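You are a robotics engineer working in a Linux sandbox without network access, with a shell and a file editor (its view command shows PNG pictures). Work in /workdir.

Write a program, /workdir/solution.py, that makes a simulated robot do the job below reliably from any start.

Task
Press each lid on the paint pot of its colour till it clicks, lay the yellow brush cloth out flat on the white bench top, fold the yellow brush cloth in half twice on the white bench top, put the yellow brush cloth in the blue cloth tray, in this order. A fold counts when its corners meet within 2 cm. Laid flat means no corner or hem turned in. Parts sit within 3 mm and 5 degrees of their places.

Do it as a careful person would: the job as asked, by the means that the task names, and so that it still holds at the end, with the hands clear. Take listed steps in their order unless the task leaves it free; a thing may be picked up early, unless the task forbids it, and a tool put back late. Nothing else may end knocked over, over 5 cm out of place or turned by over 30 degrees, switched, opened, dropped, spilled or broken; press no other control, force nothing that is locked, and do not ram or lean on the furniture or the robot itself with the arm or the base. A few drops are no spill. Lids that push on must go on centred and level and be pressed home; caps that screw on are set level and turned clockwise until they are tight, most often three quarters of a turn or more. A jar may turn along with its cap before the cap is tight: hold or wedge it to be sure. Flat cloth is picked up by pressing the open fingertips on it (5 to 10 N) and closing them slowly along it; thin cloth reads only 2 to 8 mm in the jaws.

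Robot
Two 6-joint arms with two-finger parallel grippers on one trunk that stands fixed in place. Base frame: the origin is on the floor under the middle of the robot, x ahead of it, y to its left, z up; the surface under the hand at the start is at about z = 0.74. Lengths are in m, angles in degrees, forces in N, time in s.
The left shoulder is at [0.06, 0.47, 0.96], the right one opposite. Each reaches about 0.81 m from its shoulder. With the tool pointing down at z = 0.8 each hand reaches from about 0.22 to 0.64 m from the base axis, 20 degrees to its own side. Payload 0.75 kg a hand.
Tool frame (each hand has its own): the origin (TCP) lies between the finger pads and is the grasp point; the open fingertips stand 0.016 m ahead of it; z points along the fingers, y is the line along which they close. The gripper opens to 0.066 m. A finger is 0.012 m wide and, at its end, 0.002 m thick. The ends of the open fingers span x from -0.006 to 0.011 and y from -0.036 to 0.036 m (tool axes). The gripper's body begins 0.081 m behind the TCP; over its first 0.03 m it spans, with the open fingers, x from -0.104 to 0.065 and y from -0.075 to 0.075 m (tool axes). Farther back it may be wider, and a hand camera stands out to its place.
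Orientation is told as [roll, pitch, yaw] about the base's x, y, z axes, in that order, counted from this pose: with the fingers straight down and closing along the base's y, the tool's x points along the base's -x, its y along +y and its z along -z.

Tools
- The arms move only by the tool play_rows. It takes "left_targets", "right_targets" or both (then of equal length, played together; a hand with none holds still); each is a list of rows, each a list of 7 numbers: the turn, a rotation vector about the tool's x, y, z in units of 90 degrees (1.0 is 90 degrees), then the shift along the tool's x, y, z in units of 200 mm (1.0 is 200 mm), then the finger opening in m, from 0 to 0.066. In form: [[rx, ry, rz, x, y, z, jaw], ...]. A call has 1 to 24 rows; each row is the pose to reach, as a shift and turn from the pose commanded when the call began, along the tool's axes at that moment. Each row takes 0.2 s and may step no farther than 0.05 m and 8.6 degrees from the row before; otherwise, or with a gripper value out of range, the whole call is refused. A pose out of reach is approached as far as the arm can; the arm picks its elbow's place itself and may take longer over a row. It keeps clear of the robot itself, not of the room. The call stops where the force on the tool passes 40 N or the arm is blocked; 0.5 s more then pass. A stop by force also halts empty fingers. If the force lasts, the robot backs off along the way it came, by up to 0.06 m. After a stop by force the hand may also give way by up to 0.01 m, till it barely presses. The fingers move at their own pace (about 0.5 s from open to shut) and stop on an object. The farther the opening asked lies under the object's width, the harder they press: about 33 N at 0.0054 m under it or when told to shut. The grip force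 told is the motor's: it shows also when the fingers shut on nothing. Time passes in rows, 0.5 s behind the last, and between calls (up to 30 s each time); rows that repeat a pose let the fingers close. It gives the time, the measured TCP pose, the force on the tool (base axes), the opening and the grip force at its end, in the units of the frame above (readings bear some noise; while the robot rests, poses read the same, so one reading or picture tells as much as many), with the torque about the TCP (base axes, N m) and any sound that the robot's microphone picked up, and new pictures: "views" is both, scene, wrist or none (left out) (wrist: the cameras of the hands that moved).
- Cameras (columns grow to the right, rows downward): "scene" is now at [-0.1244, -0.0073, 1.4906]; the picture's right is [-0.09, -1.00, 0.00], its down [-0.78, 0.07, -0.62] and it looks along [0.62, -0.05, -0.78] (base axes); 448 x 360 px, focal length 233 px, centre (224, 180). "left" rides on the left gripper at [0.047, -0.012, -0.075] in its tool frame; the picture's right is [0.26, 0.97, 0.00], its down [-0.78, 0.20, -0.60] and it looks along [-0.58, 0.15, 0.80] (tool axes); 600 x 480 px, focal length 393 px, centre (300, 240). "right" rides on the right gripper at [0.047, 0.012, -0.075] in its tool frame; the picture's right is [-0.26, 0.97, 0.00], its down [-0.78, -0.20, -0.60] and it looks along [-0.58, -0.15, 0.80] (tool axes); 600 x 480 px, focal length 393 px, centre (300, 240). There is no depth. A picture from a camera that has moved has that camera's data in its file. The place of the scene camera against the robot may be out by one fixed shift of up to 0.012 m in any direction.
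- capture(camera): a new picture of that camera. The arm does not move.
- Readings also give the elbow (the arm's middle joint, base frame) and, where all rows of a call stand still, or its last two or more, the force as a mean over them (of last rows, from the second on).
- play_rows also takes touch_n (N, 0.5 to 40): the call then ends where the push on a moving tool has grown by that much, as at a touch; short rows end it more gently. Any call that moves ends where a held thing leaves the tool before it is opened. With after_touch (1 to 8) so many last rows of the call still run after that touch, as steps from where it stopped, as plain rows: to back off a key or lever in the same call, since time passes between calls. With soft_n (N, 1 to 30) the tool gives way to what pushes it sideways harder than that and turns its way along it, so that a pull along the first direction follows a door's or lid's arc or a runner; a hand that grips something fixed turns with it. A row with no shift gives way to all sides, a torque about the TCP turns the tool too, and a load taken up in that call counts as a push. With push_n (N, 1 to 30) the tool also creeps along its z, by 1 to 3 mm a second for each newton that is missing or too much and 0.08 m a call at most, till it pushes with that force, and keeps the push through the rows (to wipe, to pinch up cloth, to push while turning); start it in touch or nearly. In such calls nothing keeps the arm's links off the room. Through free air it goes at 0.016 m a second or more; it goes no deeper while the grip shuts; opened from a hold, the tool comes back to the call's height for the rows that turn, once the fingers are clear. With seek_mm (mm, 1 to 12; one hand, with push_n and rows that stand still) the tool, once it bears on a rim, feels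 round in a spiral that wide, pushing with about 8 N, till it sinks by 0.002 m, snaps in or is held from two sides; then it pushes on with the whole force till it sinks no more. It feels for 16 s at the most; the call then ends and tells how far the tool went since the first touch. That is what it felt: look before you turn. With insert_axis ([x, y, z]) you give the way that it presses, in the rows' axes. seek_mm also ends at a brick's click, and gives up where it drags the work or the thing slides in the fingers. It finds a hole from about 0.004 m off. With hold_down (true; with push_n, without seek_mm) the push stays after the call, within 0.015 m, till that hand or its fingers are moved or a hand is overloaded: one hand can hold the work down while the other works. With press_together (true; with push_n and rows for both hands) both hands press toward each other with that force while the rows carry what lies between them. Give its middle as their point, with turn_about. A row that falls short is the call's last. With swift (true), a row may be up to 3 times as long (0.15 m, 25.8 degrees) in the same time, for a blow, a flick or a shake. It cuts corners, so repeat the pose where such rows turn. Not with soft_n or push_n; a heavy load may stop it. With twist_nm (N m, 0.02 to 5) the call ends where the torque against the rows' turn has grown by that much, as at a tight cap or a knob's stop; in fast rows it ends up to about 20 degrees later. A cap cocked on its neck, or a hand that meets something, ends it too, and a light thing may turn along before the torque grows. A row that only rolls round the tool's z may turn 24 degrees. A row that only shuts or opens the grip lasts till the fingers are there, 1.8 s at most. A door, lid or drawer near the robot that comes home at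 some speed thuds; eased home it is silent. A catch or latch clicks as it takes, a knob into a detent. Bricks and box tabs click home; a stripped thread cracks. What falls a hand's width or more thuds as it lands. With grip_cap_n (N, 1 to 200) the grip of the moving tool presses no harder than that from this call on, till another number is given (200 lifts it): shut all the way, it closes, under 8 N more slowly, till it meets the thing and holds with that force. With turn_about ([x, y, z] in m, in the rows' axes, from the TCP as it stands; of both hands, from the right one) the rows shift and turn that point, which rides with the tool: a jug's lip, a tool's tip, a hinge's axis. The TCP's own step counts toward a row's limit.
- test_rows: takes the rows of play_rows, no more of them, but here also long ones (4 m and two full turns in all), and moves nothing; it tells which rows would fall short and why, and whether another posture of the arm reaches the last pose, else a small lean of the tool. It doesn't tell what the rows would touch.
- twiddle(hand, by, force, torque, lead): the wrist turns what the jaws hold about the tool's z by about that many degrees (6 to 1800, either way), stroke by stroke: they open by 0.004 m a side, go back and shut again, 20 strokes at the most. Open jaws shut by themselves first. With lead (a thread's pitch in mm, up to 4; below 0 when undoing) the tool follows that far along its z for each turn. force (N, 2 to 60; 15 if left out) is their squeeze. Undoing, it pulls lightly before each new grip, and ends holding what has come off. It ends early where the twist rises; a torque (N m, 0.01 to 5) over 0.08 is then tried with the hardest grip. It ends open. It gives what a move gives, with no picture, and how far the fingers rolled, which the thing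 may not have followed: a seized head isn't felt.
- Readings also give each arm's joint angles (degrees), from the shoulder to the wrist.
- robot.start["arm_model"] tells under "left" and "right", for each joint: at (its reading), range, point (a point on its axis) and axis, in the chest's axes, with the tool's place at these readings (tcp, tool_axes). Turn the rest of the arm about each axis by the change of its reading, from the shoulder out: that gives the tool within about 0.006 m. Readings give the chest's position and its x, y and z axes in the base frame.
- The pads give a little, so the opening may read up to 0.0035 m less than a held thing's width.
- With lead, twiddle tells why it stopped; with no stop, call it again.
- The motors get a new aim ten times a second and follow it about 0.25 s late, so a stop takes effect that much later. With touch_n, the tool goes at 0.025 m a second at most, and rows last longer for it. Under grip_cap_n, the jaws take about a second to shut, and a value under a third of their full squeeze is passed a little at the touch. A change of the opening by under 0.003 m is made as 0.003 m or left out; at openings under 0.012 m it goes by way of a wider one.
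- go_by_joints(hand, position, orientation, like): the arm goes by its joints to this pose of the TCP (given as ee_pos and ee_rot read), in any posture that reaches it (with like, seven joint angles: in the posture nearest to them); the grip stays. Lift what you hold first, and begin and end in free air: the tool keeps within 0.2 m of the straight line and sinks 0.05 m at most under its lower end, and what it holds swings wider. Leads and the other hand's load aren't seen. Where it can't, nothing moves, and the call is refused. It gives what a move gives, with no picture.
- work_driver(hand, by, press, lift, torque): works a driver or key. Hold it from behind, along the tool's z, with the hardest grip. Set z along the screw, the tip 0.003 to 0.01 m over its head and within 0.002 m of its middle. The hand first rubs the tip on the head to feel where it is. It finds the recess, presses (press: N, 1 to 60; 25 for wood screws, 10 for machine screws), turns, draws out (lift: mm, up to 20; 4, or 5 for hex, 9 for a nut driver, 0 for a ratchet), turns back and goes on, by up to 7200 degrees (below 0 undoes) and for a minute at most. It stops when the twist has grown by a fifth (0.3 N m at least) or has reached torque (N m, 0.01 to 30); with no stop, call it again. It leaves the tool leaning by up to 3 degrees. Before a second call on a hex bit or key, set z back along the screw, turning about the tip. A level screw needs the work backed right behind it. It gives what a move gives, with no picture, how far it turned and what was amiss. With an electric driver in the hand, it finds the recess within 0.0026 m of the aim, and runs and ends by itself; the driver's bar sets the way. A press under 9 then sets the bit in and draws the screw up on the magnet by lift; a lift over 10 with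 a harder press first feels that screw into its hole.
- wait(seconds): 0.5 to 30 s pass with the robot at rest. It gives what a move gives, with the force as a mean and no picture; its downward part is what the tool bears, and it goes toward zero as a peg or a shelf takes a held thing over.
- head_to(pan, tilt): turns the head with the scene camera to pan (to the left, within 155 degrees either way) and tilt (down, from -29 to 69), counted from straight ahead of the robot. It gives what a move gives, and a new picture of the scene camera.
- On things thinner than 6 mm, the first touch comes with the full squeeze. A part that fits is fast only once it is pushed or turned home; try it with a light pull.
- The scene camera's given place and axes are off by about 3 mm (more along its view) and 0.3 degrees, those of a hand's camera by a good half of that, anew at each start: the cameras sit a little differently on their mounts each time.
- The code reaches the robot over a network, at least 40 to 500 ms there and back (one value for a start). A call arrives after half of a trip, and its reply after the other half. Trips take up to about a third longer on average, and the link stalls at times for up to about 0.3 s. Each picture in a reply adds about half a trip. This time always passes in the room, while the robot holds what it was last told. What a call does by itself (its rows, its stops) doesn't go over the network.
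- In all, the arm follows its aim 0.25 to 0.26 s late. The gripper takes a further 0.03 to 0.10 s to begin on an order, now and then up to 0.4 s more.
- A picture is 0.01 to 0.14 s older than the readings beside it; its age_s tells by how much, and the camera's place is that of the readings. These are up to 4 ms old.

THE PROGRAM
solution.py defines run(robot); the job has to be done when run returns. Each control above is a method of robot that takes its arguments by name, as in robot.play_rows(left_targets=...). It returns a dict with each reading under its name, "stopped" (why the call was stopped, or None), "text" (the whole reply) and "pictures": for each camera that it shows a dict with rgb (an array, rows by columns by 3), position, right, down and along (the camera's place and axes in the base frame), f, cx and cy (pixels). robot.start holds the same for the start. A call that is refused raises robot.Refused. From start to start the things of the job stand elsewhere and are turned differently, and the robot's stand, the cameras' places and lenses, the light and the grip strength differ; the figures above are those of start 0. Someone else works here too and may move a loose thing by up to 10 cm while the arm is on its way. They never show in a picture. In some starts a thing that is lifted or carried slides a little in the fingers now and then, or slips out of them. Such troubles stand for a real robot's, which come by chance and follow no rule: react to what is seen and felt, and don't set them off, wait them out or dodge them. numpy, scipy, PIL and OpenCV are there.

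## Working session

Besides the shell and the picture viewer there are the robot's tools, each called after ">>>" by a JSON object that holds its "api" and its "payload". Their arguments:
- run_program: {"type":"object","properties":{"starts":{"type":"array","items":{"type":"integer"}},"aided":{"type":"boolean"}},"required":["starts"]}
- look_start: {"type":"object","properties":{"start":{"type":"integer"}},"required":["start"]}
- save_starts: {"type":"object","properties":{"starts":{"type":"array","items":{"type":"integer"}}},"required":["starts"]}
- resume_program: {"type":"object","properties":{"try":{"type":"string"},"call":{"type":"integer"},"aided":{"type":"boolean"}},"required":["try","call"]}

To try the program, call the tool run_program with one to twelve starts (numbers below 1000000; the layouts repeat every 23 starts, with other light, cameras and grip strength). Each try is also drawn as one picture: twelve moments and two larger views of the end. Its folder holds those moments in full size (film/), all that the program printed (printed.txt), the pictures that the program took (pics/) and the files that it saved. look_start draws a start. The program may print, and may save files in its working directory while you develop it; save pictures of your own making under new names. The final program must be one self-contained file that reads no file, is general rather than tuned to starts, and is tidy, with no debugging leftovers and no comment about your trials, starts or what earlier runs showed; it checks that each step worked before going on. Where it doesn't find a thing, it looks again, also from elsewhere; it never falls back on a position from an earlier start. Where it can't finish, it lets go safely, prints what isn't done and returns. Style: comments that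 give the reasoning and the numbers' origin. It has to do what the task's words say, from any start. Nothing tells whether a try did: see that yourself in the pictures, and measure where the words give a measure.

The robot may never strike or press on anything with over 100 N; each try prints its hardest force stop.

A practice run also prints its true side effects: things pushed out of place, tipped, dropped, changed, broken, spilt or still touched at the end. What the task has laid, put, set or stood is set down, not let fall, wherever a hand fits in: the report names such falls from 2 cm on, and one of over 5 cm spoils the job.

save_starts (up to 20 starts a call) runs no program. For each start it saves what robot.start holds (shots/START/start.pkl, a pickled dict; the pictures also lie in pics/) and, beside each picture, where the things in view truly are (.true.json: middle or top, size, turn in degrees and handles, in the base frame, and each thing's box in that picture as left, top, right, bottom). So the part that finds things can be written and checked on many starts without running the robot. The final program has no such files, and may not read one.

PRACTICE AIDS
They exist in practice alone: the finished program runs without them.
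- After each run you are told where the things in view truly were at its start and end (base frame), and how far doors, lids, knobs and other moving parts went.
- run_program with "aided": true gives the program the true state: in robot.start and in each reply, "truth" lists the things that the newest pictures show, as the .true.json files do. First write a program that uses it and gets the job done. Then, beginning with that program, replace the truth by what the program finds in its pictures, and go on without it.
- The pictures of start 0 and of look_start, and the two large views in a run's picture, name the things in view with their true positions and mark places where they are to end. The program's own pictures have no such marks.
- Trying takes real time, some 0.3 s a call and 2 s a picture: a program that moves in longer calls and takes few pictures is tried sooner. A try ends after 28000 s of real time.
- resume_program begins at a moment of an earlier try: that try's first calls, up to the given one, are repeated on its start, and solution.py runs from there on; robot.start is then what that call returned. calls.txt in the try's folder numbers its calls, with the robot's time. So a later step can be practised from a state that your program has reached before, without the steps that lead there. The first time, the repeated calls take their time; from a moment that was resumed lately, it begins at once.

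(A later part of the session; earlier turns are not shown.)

```bash
cd /workdir; cat src/50_see.py src/52_outline.py src/55_hold.py
```

```text
# ---------------------------------------------------------------- seeing the cloth and the room for it

PLAN = Grid(0.16, 0.86, -0.8, 0.6, 0.002)
CLOTH_LEVEL = BENCH_Z + 0.002


def is_wood(colours):
    """Blue lies 0.11 to 0.27 under red and green on the board and 0.03 at most on the bench;
    unlike on a green lid, red is about as strong as green."""
    red, green, blue = colours.transpose(2, 0, 1)
    return (np.minimum(red, green) - blue > 0.065 * (red + 0.03)) & (red > 0.9 * green)


def is_blue(colours):
    """Blue leads red by 0.25 of its own strength or more on the tray, and by 0.05 at most on the bench."""
    return colours[..., 2] - colours[..., 0] > 0.17 * (colours.max(-1) + 0.08)


def largest(mask):
    labels, count = ndimage.label(mask)
    return labels == 1 + np.bincount(labels.ravel())[1:].argmax() if count else mask


def cloth_pixels(picture, lead=0.28):
    """Where a picture shows cloth, and where the black robot hides what is behind.
    Red's lead over blue is 0.3 to 0.75 of it on the cloth, and about 0.2 on wood. Green lies
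    0.66 to 1 of the way from blue to red on the cloth, 0.6 on wood and 0.5 on cork; it may
    pass red where that is overexposed."""
    red, green, blue = blur(picture.tinted(), 1.0).transpose(2, 0, 1)
    hue = (green - blue) / np.maximum(red - blue, 0.01)
    yellow = (hue > 0.63) & ((hue < 1.2) | (picture.smooth()[..., 0] > 245))
    cloth = (np.maximum(red, green) - blue > lead * (red + 0.05)) & yellow & (picture.hidden() < 0.5)
    cloth = shrink(grow(shrink(cloth, 1), 3), 2)
    dark = np.maximum(np.maximum(red, green), blue) < 0.2
    return cloth, (picture.hidden() > 0.5) | (grow(shrink(dark, 3), 6) & ~cloth)


def cloth_plan(pictures, level=CLOTH_LEVEL, lead=0.28):
    """On the plan: where all the pictures that see a place show cloth, and what they see."""
    cloth, seen = np.ones(PLAN.shape, bool), np.zeros(PLAN.shape, bool)
    for picture in pictures:
        yellow, hidden = cloth_pixels(picture, lead)
        shows = picture.from_above(~hidden, PLAN, level) > 0.99
        cloth &= ~shows | (picture.from_above(yellow, PLAN, level) > 0.5)
        seen |= shows
    return cloth & seen, seen


def joint_plan(pictures, scene):
    """The hands' pictures give the outline. The coarser scene picture, shifted to agree with them, fills
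    in what they don't see, and slopes that are bleached from where they look."""
    (cloth, seen), rough = cloth_plan(pictures), largest(cloth_plan([scene])[0])
    if (cloth & rough).any():
        shift = np.argwhere(largest(cloth)).mean(0) - np.argwhere(rough & seen).mean(0)
        rough = ndimage.shift(rough, shift.clip(-12, 12).round(), order=0)
    pale = cloth_plan(pictures, lead=0.1)[0]
    return cloth | (rough & ~seen) | (pale & grow(shrink(pale & ~cloth, 1), 2) & grow(rough, 2))


def spots(mask):
    return PLAN.points(np.argwhere(mask)[:, ::-1])


def way_in(points, tip):
    return unit(points[norm(points - tip) < 0.05].mean(0) - tip)


def tip_of(points, direction):
    """The end of these points in a direction, and the way from there into the cloth."""
    reach = points @ direction
    tip = points[(reach > reach.max() - 0.002) & (norm(points - points[reach.argmax()]) < 0.02)].mean(0)
    return tip, way_in(points, tip)


def box_in(pictures, test, level, within):
    """Corners of the rectangle round the largest patch, between these two y, whose colour passes
    `test` in any of the pictures (glare may bleach it in the others); None if there is none."""
    places = PLAN.everywhere(level)
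    mask = np.zeros(PLAN.shape, bool)
    for picture in pictures:
        cloth, hidden = cloth_pixels(picture)
        passes = test(blur(picture.balanced(), 1.0)) & ~hidden & ~grow(cloth, 4)
        mask |= (picture.from_above(passes, PLAN, level) > 0.5) & (unit(places - picture.position)[..., 2] < -0.45)
    mask &= (places[..., 1] > within[0]) & (places[..., 1] < within[1])
    patch = largest(grow(shrink(mask, 3), 3))   # drops fringes and thin paint marks
    if patch.sum() * PLAN.step ** 2 < 0.005:
        return None
    return PLAN.points(cv2.boxPoints(cv2.minAreaRect(np.argwhere(patch)[:, ::-1].astype(np.float32))))


def has_size(corners, size, tolerance):
    return corners is not None and max(abs(np.sort(norm(np.diff(corners[:3], axis=0))) - size)) < tolerance


LONG, SHORT = 0.415, 0.294   # the cloth's sides, measured in pictures of it lying flat
LAYER = 0.002                # what each layer adds to the height, by the jaws' readings
AHEAD, LEFT = heading(0), heading(90)


class Outline:
    """The cloth as it lies, from above. Its ends are near (-1) and far (1), its sides right (-1) and left (1)."""

    def __init__(self, mask, pictures=()):
        self.pictures = pictures
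        self.mask = ndimage.binary_fill_holes(largest(mask))
        self.points = spots(self.mask)
        if len(self.points) < 500:
            raise Setback("the cloth isn't seen")
        self.depth = ndimage.distance_transform_edt(self.mask)[self.mask] * PLAN.step   # of each point
        self.share = len(self.points) * PLAN.step ** 2 / (LONG * SHORT)   # of the cloth's whole area
        box = cv2.boxPoints(cv2.minAreaRect(self.points[:, :2].astype(np.float32)))
        self.yaw = wrap(bearing(box[1] - box[0]), 90)
        for _ in range(2):
            self.meetings = {}
            for end, side in itertools.product((-1, 1), repeat=2):
                normals, offsets = zip(self.edge(end * heading(self.yaw)), self.edge(side * heading(self.yaw + 90)))
                self.meetings[end, side] = at_height(np.linalg.solve(np.array(normals)[:, :2], offsets), BENCH_Z)
            ahead, across = np.array(list(self.meetings)).T @ np.array(list(self.meetings.values())) / 2
            self.yaw, self.size = bearing(ahead + np.cross(across, UP)), norm(np.array([ahead, across]))
        self.middle = np.mean(list(self.meetings.values()), axis=0)
        self.ahead, self.across = heading(self.yaw), heading(self.yaw + 90)

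    def edge(self, outward):
        """The line (normal, offset) along the middle three quarters of the side that faces this way.
        It goes by medians, which a raised or tucked piece doesn't disturb."""
        along = np.cross(UP, outward)
        place = self.points @ along
        limits = place.min() + np.ptp(place) * np.linspace(0.125, 0.875, 25)
        reach = ndimage.maximum(self.points @ outward, np.digitize(place, limits), np.arange(1, 25))
        slope = np.clip(np.median(reach[12:] - reach[:12]) / (limits[12] - limits[0]), -0.3, 0.3)
        return outward - slope * along, np.median(reach - slope * (limits[1:] + limits[:-1]) / 2) + PLAN.step / 4

    def gap(self, end, side):
        """How far the cloth stays from where its edges would meet."""
        return norm(self.points - self.meetings[end, side]).min()

    def corner(self, end, side):
        if self.gap(end, side) < 0.02:
            return self.meetings[end, side]
        return tip_of(self.points, unit(end * self.ahead + side * self.across))[0]

    def widest(self):
        return self.points[self.depth.argmax()]

    def tips(self):
        """Its pointed places, sharpest first, each with the way into the cloth. Round a free
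        corner a quarter of a circle is cloth, round the end of a fold a third or more."""
        circle = disc(0.024 / PLAN.step).astype(np.float32)
        share = np.where(self.mask, cv2.filter2D(self.mask.astype(np.float32), -1, circle / circle.sum()), 1)
        sharp = (share == ndimage.minimum_filter(share, 25)) & (share < 0.36)
        return [(tip, way_in(self.points, tip)) for tip in spots(sharp)[share[sharp].argsort()]]

    def seams(self):
        """The area (mm2) of sharp shading more than 14 mm inside the outline. The weave and the hands' soft
        shadows stay under 3 % in this band; the edge of a layer that is short or turned back doesn't."""
        x, y, _ = self.middle
        grid = Grid(x - 0.2, x + 0.2, y - 0.2, y + 0.2, 0.001)
        sharp = np.zeros(grid.shape, bool)
        for picture in self.pictures:
            light = picture.from_above(np.log(picture.rgb[..., :2].mean(2) + 10), grid, CLOTH_LEVEL + 2 * LAYER)
            cloth = picture.from_above(cloth_pixels(picture, 0.1)[0], grid, CLOTH_LEVEL + 2 * LAYER) > 0.99
            sharp |= (abs(blur(light, 1.2) - blur(light, 3)) > 0.03) & shrink(cloth, 7)
        return int((sharp & (PLAN.read(shrink(self.mask, 7), grid.everywhere()) > 0.5)).sum())

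    def width(self, end):
        return norm(self.corner(end, 1) - self.corner(end, -1))

    def whole_end(self, end):
        """Whether an end is a whole short side with both its corners. The smallest tuck takes 12 mm off a corner.
        At the near end, which has hung out straight, a corner that was pinched stands up and hides up to 18."""
        gap = max(self.gap(end, 1), self.gap(end, -1))
        return abs(self.width(end) - SHORT) < 0.017 and gap < (0.0115 if end > 0 else 0.019)

    def is_flat(self):
        """A hem that is turned in by a finger's width already costs 4 % of the area."""
        return self.whole_end(1) and self.whole_end(-1) and self.size[0] > LONG - 0.008 and self.share > 0.97


# ---------------------------------------------------------------- handling cloth

OVER_ALL = 0.83   # fingertips at this height clear the pots and the heaped cloth


def facing(arm, point, lean=0.0, aside=0.0):
    """Tool axes with fingers and camera turned outward, toward `point`."""
    way = arm.outward(point) + aside
    return tool_axes(way, lean, way)


def side_on(arm, inward):
    """Closing along x, so that the jaws lie in the plane of a cloth that hangs between the hands,
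    with the fingers leaning toward the other hand."""
    return tool_axes(-90 * arm.sign, inward, -90 * arm.sign)


def on_bench(point, axes):
    """Fingertip position at which the lowest edge of the leaning fingertips touches `point`."""
    edge = np.interp(-axes[2, 0], [-0.1, 0.1], [-0.006, 0.011])
    return at_height(point, BENCH_Z + 0.001) - edge * axes[:, 0]


def grips(arm, point, yaws, leans=(0, 5, 10, -10, 15, -15, 20, -20, 25, 30, 35, 40, 45)):
    """The poses for pinching at `point`, the most upright first. The hand leans only about
    its closing line, so that both fingertips touch."""
    for lean, yaw in itertools.product(leans, yaws):
        axes = tool_axes(yaw, lean, yaw)
        if arm.can(on_bench(point, axes), axes):
            yield on_bench(point, axes), axes


def first(poses):
    for pose in poses:
        return pose
    raise Setback("the cloth is out of reach")


def grip_along(arm, point, closing, **options):
    """The pose that closes along this direction at `point`, with the camera looking outward."""
    outward = arm.outward(point)
    yaw = outward + wrap(bearing(closing) + 90 - outward, 180)
    return first(pose for off in (0, 6, -6, 12, -12, 20, -20) for pose in grips(arm, point, [yaw + off], **options))


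def holding(arm, least=0.00015):
    """Shut on nothing the jaws read 0, on a mere edge some tenths of a mm, on a layer 1 to 2 mm."""
    return arm.jaw == 0 and arm.width > least


def still_held(*arms):
    if not all(map(holding, arms)):
        raise Setback("the cloth isn't in the fingers")


def hover(rig, holds, jaw):
    """Bring the fingertips just over the poses {arm: (position, axes)}."""
    rig.move({arm: [Way(at_height(arm.aimed[0], max(arm.aimed[0][2], OVER_ALL))),
                    Way(at_height(position, OVER_ALL), axes, jaw), Way(position + 0.02 * UP)]
              for arm, (position, axes) in holds.items()})
    rig.settle(*holds, within=0.0015)


def pinch(rig, holds, force=7.0, opening=OPEN, toward=None):
    """Press the open fingertips on the cloth and shut them slowly, pressing 2 N harder as the cloth
    gathers. It is too stiff to buckle over less than about 5 cm, so the jaws open wide. With `toward`
    ({arm: direction}) the hands follow their jaws, so that the finger on that side stands still."""
    hover(rig, holds, opening)
    rig.move({arm: [Way(position), Way(push=-force * UP)] for arm, (position, _) in holds.items()}, speed=0.04)
    slide = {arm: opening / 2 * unit(at_height(axes[:, 1], 0)) * np.sign(axes[:, 1] @ toward[arm]) if toward else 0
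             for arm, (_, axes) in holds.items()}
    count = int(round(opening / 0.006))
    # The arm follows its aim one row later than the jaws do.
    rig.move({arm: [Way(position + min(1, (k + 1) / count) * slide[arm], jaw=opening * (1 - k / count),
                        push=-(force + 2 * k / count) * UP) for k in range(count + 1)]
              for arm, (position, _) in holds.items()})
    rig.move({arm: [Way(push=0 * UP), Way(position + slide[arm] + 0.015 * UP)]
              for arm, (position, _) in holds.items()}, speed=0.05)


def stroke(arm, room, choices):
    """Poses along the first of these strokes (from, to) that a hand can make. It leans only where
    it must, for a leaning hand's camera comes as low as the pots."""
    for start, end in choices:
        paths = [[next(grips(arm, point, [yaw]), None) for point in np.linspace(start, end, 4)]
                 for yaw in arm.outward((start + end) / 2) + np.array([0, 30, -30, 60, -60])]
        paths = [path for path in paths if all(path)]
        if paths and (room is None or room.is_clear(np.linspace(start, end, 12), 0.03)):
            return min(paths, key=lambda path: max(axes[2, 2] for _, axes in path))
    raise Setback("the cloth is out of reach")


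def drag(rig, strokes, force=5.0, jaw=0.004):
    """Slide the cloth, with all its layers, under fingertips, which grip it better than the bench does."""
    hover(rig, {arm: path[0] for arm, path in strokes.items()}, jaw)
    rig.move({arm: [Way(path[0][0]), Way(push=-force * UP), *(Way(*pose) for pose in path[1:]),
                    Way(push=0 * UP), Way(path[-1][0] + 0.02 * UP)] for arm, path in strokes.items()}, speed=0.06)


def abreast(rig, apart, inward=15.0):
    """A stance: for each hand its place from the middle between them, and its axes."""
    return {arm: (arm.sign * apart / 2 * LEFT, side_on(arm, inward)) for arm in rig.arms}


def turned(stance, rotation):
    return {arm: (rotation @ offset, rotation @ axes) for arm, (offset, axes) in stance.items()}


def lead(rig, *stations, **options):
    """Lead the hands through stations of (middle, stance)."""
    rig.move({arm: [Way(np.array(middle) + stance[arm][0], stance[arm][1]) for middle, stance in stations]
              for arm in stations[0][1]}, **options)


def lay(rig, stance, start, end, length, level=BENCH_Z):
    """Lower a cloth that hangs by `length`, so that it lands at `start` and trails behind the hands.
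    Their path bulges (a superellipse of power 1.4), which draws the part that has landed taut."""
    start, end = at_height(start, level), at_height(end, level)
    path = [(start + (end - start) * max(1 - share ** 1.4, 0) ** (1 / 1.4) + share * length * UP, stance)
            for share in (1 + 0.03 / length, 1, 0.95, 0.85, 0.7, 0.5, 0.3, 0.16)]
    lead(rig, path[0])
    rig.wait(1)
    still_held(*stance)
    lead(rig, *path[1:], speed=0.12)


def lift_off(rig, *arms, jaw=0.03):
    """Open, and draw the fingers back along their own length."""
    rig.move({arm: [Way(jaw=jaw), Way(arm.aimed[0] - 0.05 * arm.aimed[1][:, 2])] for arm in arms}, speed=0.1)
    rig.move({arm: [Way(at_height(arm.aimed[0], max(arm.aimed[0][2], 0.88)), jaw=OPEN)] for arm in arms})


def put_down(rig, lane):
    """Lay whatever the hands hold in the lane, and take them away."""
    holders = [arm for arm in rig.arms if holding(arm)]
    with suppress(Setback):
        if len(holders) == 2:
            stance = abreast(rig, 0.2, 20)
            lead(rig, ([0.4, lane, 1.05], stance), ([0.48, lane, 0.8], stance))
        elif holders:
            arm = holders[0]
            park(rig, rig.other(arm))
            # Its tail lands first and stays clear of the heap, to be picked up by again.
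            rig.rise(arm, 1.0)
            rig.swing(arm, [0.33, lane, 1.23], facing(arm, [0.33, lane]))
            rig.go(arm, [0.52, lane + 0.02 * arm.sign, 0.79], facing(arm, [0.52, lane], 10))
    with suppress(Setback):
        rig.open(*rig.arms)
    for arm in rig.arms * 2:   # one may be in the other's way at first
        with suppress(Setback):
            park(rig, arm)


def look_at_cloth(rig, lane):
    """Each hand's fingers hide a part that the other sees; the scene camera fills in the rest."""
    rig.move({arm: [Way(at_height(arm.aimed[0], max(arm.aimed[0][2], 0.9)), jaw=OPEN)] for arm in rig.arms})
    for arm in sorted(rig.arms, key=lambda arm: -arm.sign * (arm.aimed[0][1] - lane)):
        rig.swing(arm, [0.38, lane + arm.sign * 0.3, 1.04], side_on(arm, -10))
    rig.wait()
    pictures = [rig.look(arm) for arm in rig.arms]
    return Outline(joint_plan(pictures, rig.look()), pictures)
```

```bash
cd /workdir; cat src/57_room.py src/60_unfold.py
```

```text
# ---------------------------------------------------------------- room on the bench
# The cloth is spread in a lane between the board and the tray that is hardly wider than itself.
# What stands in that lane is slid aside, and put back at the end.

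PITCH, STRIP_END = 0.06, 0.03   # from pot to pot, and from an end pot's middle to the strip's end
BOARD_LEVEL, BOARD_LENGTH = 0.749, 0.26
TRAY_FLOOR, TRAY_RIM, TRAY_SIZE = 0.744, 0.764, np.array([0.23, 0.29])


def uncover_pots(rig):
    """Find lids and pots, after dragging the heaped cloth off the strip if it lies on it.
    Returns them, and the pictures."""
    for drags_left in (3, 2, 1, 0):
        pictures = survey(rig)
        lids, pots = lids_and_pots(pictures)
        with suppress(Setback):
            outline = look_at_cloth(rig, -0.05)
            # A pot that doesn't show may be under the cloth, next to one that does.
            reach = 0.028 + PITCH * (len(pots) < len(COLOURS))
            if drags_left and any(norm((outline.points - pot.top)[:, :2]).min() < reach for pot in pots.values()):
                drag(rig, {rig.right: stroke(rig.right, None, [(outline.widest(), outline.widest() - 0.07 * LEFT)])})
                park(rig, rig.right)
                continue
        park(rig, rig.right)
        return lids, pots, pictures


def board_edge(rig, pictures):
    """The y of the board's right edge; if no board shows from anywhere, none is in the way."""
    for aside in (-0.06, 0.04, None):
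        board = box_in(pictures, is_wood, BOARD_LEVEL, (-0.1, 0.55))
        if aside is None or board is not None and abs(np.ptp(board[:, 1]) - BOARD_LENGTH) < 0.04:
            return np.inf if board is None else board[:, 1].min()
        pictures = pictures + survey(rig, aside)
        park(rig, rig.left)


class Tray:
    """The tray, as the right hand sees it from the front and from the left."""

    def __init__(self, rig):
        arm, self.pictures = rig.right, []
        for hand in rig.arms:
            park(rig, hand)
        corners = box_in([rig.look()], is_blue, TRAY_RIM, (-0.8, 0.0))
        for yaws in ((0, -90), (-45, 45), (60, -20)):
            middle = at_height(arm.aimed[0] + 0.12 * AHEAD if corners is None else corners.mean(0), 1.04)
            # The camera looks past the fingers at what lies 0.2 m ahead of them.
            self.pictures += look_from(rig, arm, [(middle - 0.19 * heading(yaw), tool_axes(yaw, -10, yaw)) for yaw in yaws])
            corners = box_in(self.pictures, is_blue, TRAY_RIM, (-0.8, 0.0))
            if has_size(corners, TRAY_SIZE, 0.03):
                break
        else:
            raise Setback("the tray isn't seen")
        self.middle, self.left_end = corners.mean(0), corners[:, 1].max()
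        short = min(np.diff(corners[:3], axis=0), key=norm)
        self.rightward = unit(short) * -np.sign(short[1])   # along its short sides

    def inside(self, points):
        """How far points lie inside the rim; below 0 outside."""
        offsets = (points - self.middle) @ np.array([self.rightward, np.cross(UP, self.rightward)]).T
        return (TRAY_SIZE / 2 - abs(offsets)).min(-1)

    def push(self, rig, distance):
        """Slide it to the right, or back, by its right wall; two spread fingertips keep it from turning."""
        arm, way = rig.right, np.sign(distance) * self.rightward
        wall = at_height(self.middle + TRAY_SIZE[0] / 2 * self.rightward, TRAY_FLOOR + 0.008)
        rig.travel(arm, wall - 0.03 * way, tool_axes(bearing(-self.rightward)), OVER_ALL, OPEN)
        end = wall + (abs(distance) - 0.01) * way   # the fingers' and the wall's thickness
        rig.move({arm: [Way(end), Way(end - 0.01 * way), Way(at_height(end - 0.01 * way, OVER_ALL))]}, speed=0.04)


class Room:
    """The lane, and what has been moved to make it."""

    def __init__(self, pots, board):
        self.pots, self.board = pots, board
        self.strip_shift = np.zeros(3)
        self.tray = self.tray_home = None

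    @property
    def strip_end(self):
        return min(pot.top[1] for pot in self.pots.values()) - STRIP_END

    @property
    def left(self):
        return min(self.board, self.strip_end)

    @property
    def lane(self):
        """The y of its middle. It leaves 3 cm beside the cloth, whose left edge the right hand has to reach."""
        return min(self.left - SHORT / 2 - 0.03, -0.085)

    def is_clear(self, points, margin=0.015):
        """Whether fingertips along these points stay off the strip and the tray's rim."""
        off_pots = all(norm((points - pot.top)[:, :2]).min() > 0.045 for pot in self.pots.values())
        return off_pots and abs(self.tray.inside(points)).min() > margin

    def slide_strip(self, rig, shift):
        """Lead it by a lid near its middle; lifting by 1 mm spares the board the arm's weight."""
        arm = rig.left
        colour, pot = sorted(self.pots.items(), key=lambda item: item[1].top[1])[-2]
        park(rig, rig.right)
        for _ in range(3):
            lid = measure_lid(rig, arm, colour, Round(LID, pot.top + LID_SINK * pot.axis, pot.axis))
            if lid and grip_lid(rig, arm, lid, np.eye(3), -90, self.pots.values(), 0.001) is not None:
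                break
        else:
            raise Setback("the strip of pots couldn't be moved")
        start = arm.position
        rig.shift(arm, shift, speed=0.05)
        moved = at_height(arm.position - start, 0) * holds_lid(arm)
        let_go(rig, arm)
        park(rig, arm)
        self.strip_shift += moved
        for pot in self.pots.values():
            pot.top = pot.top + moved

    def clear(self, rig):
        if self.board - 0.2 < self.strip_end < self.board - 0.02:
            # Along itself till it ends with the board, and 1 cm in from the board's far edge.
            self.slide_strip(rig, (self.board + 0.005 - self.strip_end) * LEFT - 0.01 * AHEAD)
        for pushes_left in (2, 1, 0):
            try:
                self.tray = Tray(rig)
            except Setback:
                if self.tray is None:
                    raise
                return   # the cloth lies over it
            self.tray_home = self.tray.middle if self.tray_home is None else self.tray_home
            lack = self.tray.left_end - (self.lane - SHORT / 2 - 0.075)
            if lack < 0.012 or not pushes_left:
                return
            self.tray.push(rig, lack)

    def restore(self, rig):
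        """Slide back what has come 3 cm or more off its place."""
        if norm(self.strip_shift) > 0.03:   # 1 cm short, for it may have been about to tip off the board
            self.slide_strip(rig, 0.01 * unit(self.strip_shift) - self.strip_shift)
        for _ in range(2):
            off = 0.0 if self.tray is None else (self.tray.middle - self.tray_home) @ self.tray.rightward
            if off > 0.03:
                self.tray.push(rig, 0.005 - off)
                self.tray = Tray(rig)


# ---------------------------------------------------------------- from a heap to the corners of a short side

TAIL_LEVEL = 0.89                      # a level hand at this height clears the pots
HANG = np.array([0.45, -0.03, 1.37])   # both hands reach under this, and the cloth hangs free
DIAGONAL = 0.41                        # opposite corners hang 0.43 m or more apart, neighbours 0.39 at most
# Ways to offer the jaws to a hanging corner. They grip only over the last 2.5 cm of the fingers.
OFFERS = ((0, 0.016, 0.025), (40, 0.014, 0.033), (0, 0.006, 0.038), (-30, 0.014, 0.033))


def corner_grips(arm, tip, inward):
    """The poses that close along a corner's diagonal, the outer finger on its very tip."""
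    point = tip + (OPEN / 2 + 0.004) * inward
    outward = arm.outward(point)
    yaw = outward + wrap(bearing(inward) + 90 - outward, 180)
    return grips(arm, point, yaw + np.array([0, 15, -15, 30, -30]))


def pick_up(rig, outline, room, tip_number):
    """Pinch the heap at one of its sharpest tips, which mostly are corners of the cloth. Layers that were
    folded together hang together, though; without a `tip_number` the top one alone is pinched, lightly
    and well inside. Returns the arm that holds it."""
    inner = outline.points[np.argsort(-outline.depth)[:2000:200]]
    places = [(point - OPEN / 2 * way, way) for point in inner for way in (outline.ahead, outline.across)]
    force, raised = 4.0, LAYER * min(1 / outline.share - 1, 3)
    if tip_number is not None:
        places, force, raised = outline.tips()[tip_number:2] + places, 7.0, 0.0
    holds = ((arm, pose) for tip, inward in places for arm in (rig.arms if tip[1] > 0.03 else rig.arms[::-1])
             for pose in itertools.islice(corner_grips(arm, tip, inward), 1)
             if room.is_clear(pose[0] + np.outer(np.linspace(-0.035, 0.035, 5), pose[1][:, 1])))
    for arm, (position, axes) in itertools.islice(holds, 4):
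        park(rig, rig.other(arm))
        pinch(rig, {arm: (position + raised * UP, axes)}, force)
        if holding(arm):
            return arm
    raise Setback("the cloth can't be pinched up")


def sight_tail(rig, arm):
    """The line from this hand's camera to the lowest cloth that shows, or None; and whether
    the cloth ends there, rather than behind a finger or at the picture's edge."""
    picture = rig.look(arm)
    pixels = np.argwhere(largest(cloth_pixels(picture)[0]))[:, ::-1]
    if len(pixels) < 300:
        return None, False
    rays = unit(picture.rays(pixels))
    lowest = rays[:, 2] < rays[:, 2].min() + 0.004
    u, v = pixels[lowest].mean(0).round().astype(int)
    covered = grow(np.pad(picture.hidden(), 1, constant_values=1), 5)[v + 1, u + 1]
    return (picture.position, unit(rays[lowest].mean(0))), not covered


def tail_view(arm, tail, aside):
    """The pose from which the camera, under the fingers, is level with `tail`."""
    aside *= -arm.sign
    return tail - 0.19 * heading(arm.outward(tail) + aside), facing(arm, tail, 68, aside)


def meeting_point(lines, top):
    """Where the lines of sight meet; if they don't tell, straight under `top`."""
    across = [np.eye(3) - np.outer(ray, ray) for _, ray in lines] + [0.002 * np.diag([1, 1, 0])]
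    through = [origin for origin, _ in lines] + [top]
    return np.linalg.solve(sum(across), sum(a @ p for a, p in zip(across, through)))


def hang(rig, arm, height):
    position = at_height(HANG, height)
    rig.go(arm, position, facing(arm, position), speed=0.2)
    still_held(arm)


def find_tail(rig, holder, aside):
    """Bring the lowest point of the cloth that hangs from `holder` level with the other hand's
    camera, and sight it from two sides."""
    arm = rig.other(holder)
    for _ in range(5):
        line = sight_tail(rig, arm)[0]
        if line is None:   # a short tail hangs above the picture
            hang(rig, holder, max(holder.position[2] - 0.13, 1.02))
            continue
        tail = meeting_point([line], holder.position)
        hang(rig, holder, np.clip(holder.position[2] + TAIL_LEVEL - tail[2], 1.02, HANG[2]))
        lines = []
        for angle in (0, aside) if aside else (28, 0):
            rig.go(arm, *tail_view(arm, at_height(tail, TAIL_LEVEL), angle))
            line, whole = sight_tail(rig, arm)
            lines += [line] * whole
        if len(lines) == 2:
            return meeting_point(lines, holder.position)
    raise Setback("the hanging cloth isn't seen")


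def take_tail(rig, holder, aside, within, overlap):
    """With the other hand, grip the lowest point of the cloth that hangs from `holder`: `within` behind
    the fingertips and `overlap` past them. Returns how far that point is from the holder's fingertips."""
    arm, tail = rig.other(holder), find_tail(rig, holder, aside)
    length = norm(tail - holder.position)
    if tail[2] < TAIL_LEVEL - 0.04:
        raise Setback("the cloth hangs too low")
    # Fingers that come from the side push the cloth away, so it is lowered in between them.
    way = heading(arm.outward(tail) - arm.sign * aside)
    under = tail - 0.022 * UP + within * way
    rig.move({arm: [Way(under - 0.12 * way, facing(arm, tail, 80, -arm.sign * aside), OPEN), Way(under)]})
    rig.shift(holder, -(0.022 + overlap) * UP, speed=0.1)
    rig.go(arm, jaw=0.0)
    return length


def side_by_side(rig, holder, length, lane):
    """Bring up the hand that has just taken the tail, with slack in the cloth."""
    arm, half = rig.other(holder), np.clip(0.35 * length, 0.045, 0.105)
    places = {hand: np.array([HANG[0], lane + hand.sign * half, 1.03]) for hand in rig.arms}
    rig.move({arm: [Way(places[arm], facing(arm, places[arm], 80))],
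              holder: [Way(places[holder] + half * UP, facing(holder, places[holder]))]}, 0.2)
    return places


def leave_to(rig, arm):
    """Let go with the other hand, and hang the cloth up."""
    other = rig.other(arm)
    still_held(arm)
    rig.go(other, jaw=OPEN)
    rig.go(other, [0.36, 0.3 * other.sign, 1.2], tool_axes(), speed=0.2)
    if arm.aimed[1][2, 2] > -0.5:
        rig.swing(arm, arm.aimed[0] + 0.15 * UP, facing(arm, arm.aimed[0], 20))
    hang(rig, arm, HANG[2])
    park(rig, other)


def hand_over(rig, holder, length, lane):
    """Leave the cloth to the hand that has taken its tail."""
    arm = rig.other(holder)
    places = side_by_side(rig, holder, length, lane)
    if length > 0.27:
        # Cloth that falls on the pots snags there, so it is let go of high up, if it is
        # long enough for the other hand to turn its fingers down first.
        rig.swing(arm, places[arm] + 0.12 * UP, facing(arm, places[arm], 20))
        rig.move({hand: [Way(places[hand] + 0.3 * UP, facing(hand, places[hand]))] for hand in rig.arms}, 0.2)
    leave_to(rig, arm)


def jolt(rig, arm):
    """Shake loose the layers that cling to each other."""
    top = arm.aimed[0]
    rig.move({arm: [Way(top + offset) for offset in (-0.14 * UP, 0 * UP) * 3]}, speed=0.7, swift=True)
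    still_held(arm)


def hold_diagonal(rig, holder, lane):
    """From a hold anywhere on the cloth to two opposite corners: the lowest point of a hanging
    cloth is a corner, and the lowest under a corner is the opposite one. Returns their distance."""
    rig.rise(holder, 1.0)
    hang(rig, holder, HANG[2])
    # The first hold may be on an edge, from which the cloth hangs almost as long as from a corner.
    for enough in [DIAGONAL + 0.03] + [DIAGONAL] * 5:
        arm = rig.other(holder)
        jolt(rig, holder)
        view = tail_view(arm, at_height(HANG, TAIL_LEVEL + 0.025), 0)
        rig.swing(arm, *view)   # the wrist has to bend the other way, which it can only by its joints
        rig.wait()
        for aside, within, overlap in OFFERS:
            length = take_tail(rig, holder, aside, within, overlap)
            if holding(arm, 0.0006):
                break
            rig.move({arm: [Way(jaw=OPEN), Way(*tail_view(arm, arm.aimed[0] + 0.04 * UP, aside)), Way(*view)]})
            rig.shift(holder, 0.05 * UP)
        else:
            raise Setback("the hanging corner escapes the fingers")
        if length > enough:
            places = side_by_side(rig, holder, length, lane)
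            rig.swing(arm, places[arm] + 0.12 * UP, facing(arm, places[arm], 20))
            still_held(*rig.arms)
            return length
        hand_over(rig, holder, length, lane)
        holder = arm
    raise Setback("no two opposite corners were found")


def shake(rig, middle, apart, give):
    slack, taut = (middle, abreast(rig, apart - give, 25)), (middle, abreast(rig, apart, 25))
    lead(rig, taut)
    lead(rig, slack, taut, slack, taut, speed=0.7, swift=True)
    still_held(*rig.arms)


def lay_flaps(rig, length, lane):
    """The other two corners hang from the stretched diagonal as flaps. Trail them onto the bench.
    Returns the tip of the left one, which shares a short side with the left hand, and the way into it."""
    taut = abreast(rig, length)
    for _ in range(3):
        shake(rig, [0.4, lane, 1.06], length + 0.005, 0.2)
        lead(rig, ([0.28, lane, 1.01], taut), ([0.52, lane, 0.84], taut))
        still_held(*rig.arms)
        points = spots(largest(cloth_plan([rig.look()])[0]))
        # By the cloth's proportions it lies 0.085 m left of the middle and trails by 0.1 m or more.
        flap = points[(abs(points[:, 1] - lane - 0.085) < 0.055) & (points[:, 0] < 0.5)]
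        if len(flap) > 500:
            return tip_of(flap, -AHEAD)
    raise Setback("the cloth's free corners don't hang down")


def hold_short_side(rig, length, lane):
    """From the diagonal to the two ends of a short side."""
    tip, inward = lay_flaps(rig, length, lane)
    arm = rig.right
    # The corner that is let go of goes away from the flap, so as not to fall on it.
    rig.shift(arm, 0.06 * AHEAD + 0.06 * LEFT - 0.02 * UP)
    lift_off(rig, arm, jaw=OPEN)
    rig.go(rig.left, axes=side_on(rig.left, 35))
    for _ in range(3):
        position, axes = first(corner_grips(arm, tip, inward))
        rig.travel(arm, position - 0.15 * axes[:, 2] + 0.05 * axes[:, 0], axes, OVER_ALL, OPEN)
        points = spots(cloth_plan([rig.look(arm)])[0])
        points = points[norm(points - tip) < 0.08]
        if len(points) < 100:
            raise Setback("a corner isn't where it was")
        tip, inward = tip_of(points, -inward)
        pinch(rig, {arm: first(corner_grips(arm, tip, inward))})
        if holding(arm, 0.0006):
            break
    still_held(*rig.arms)
```

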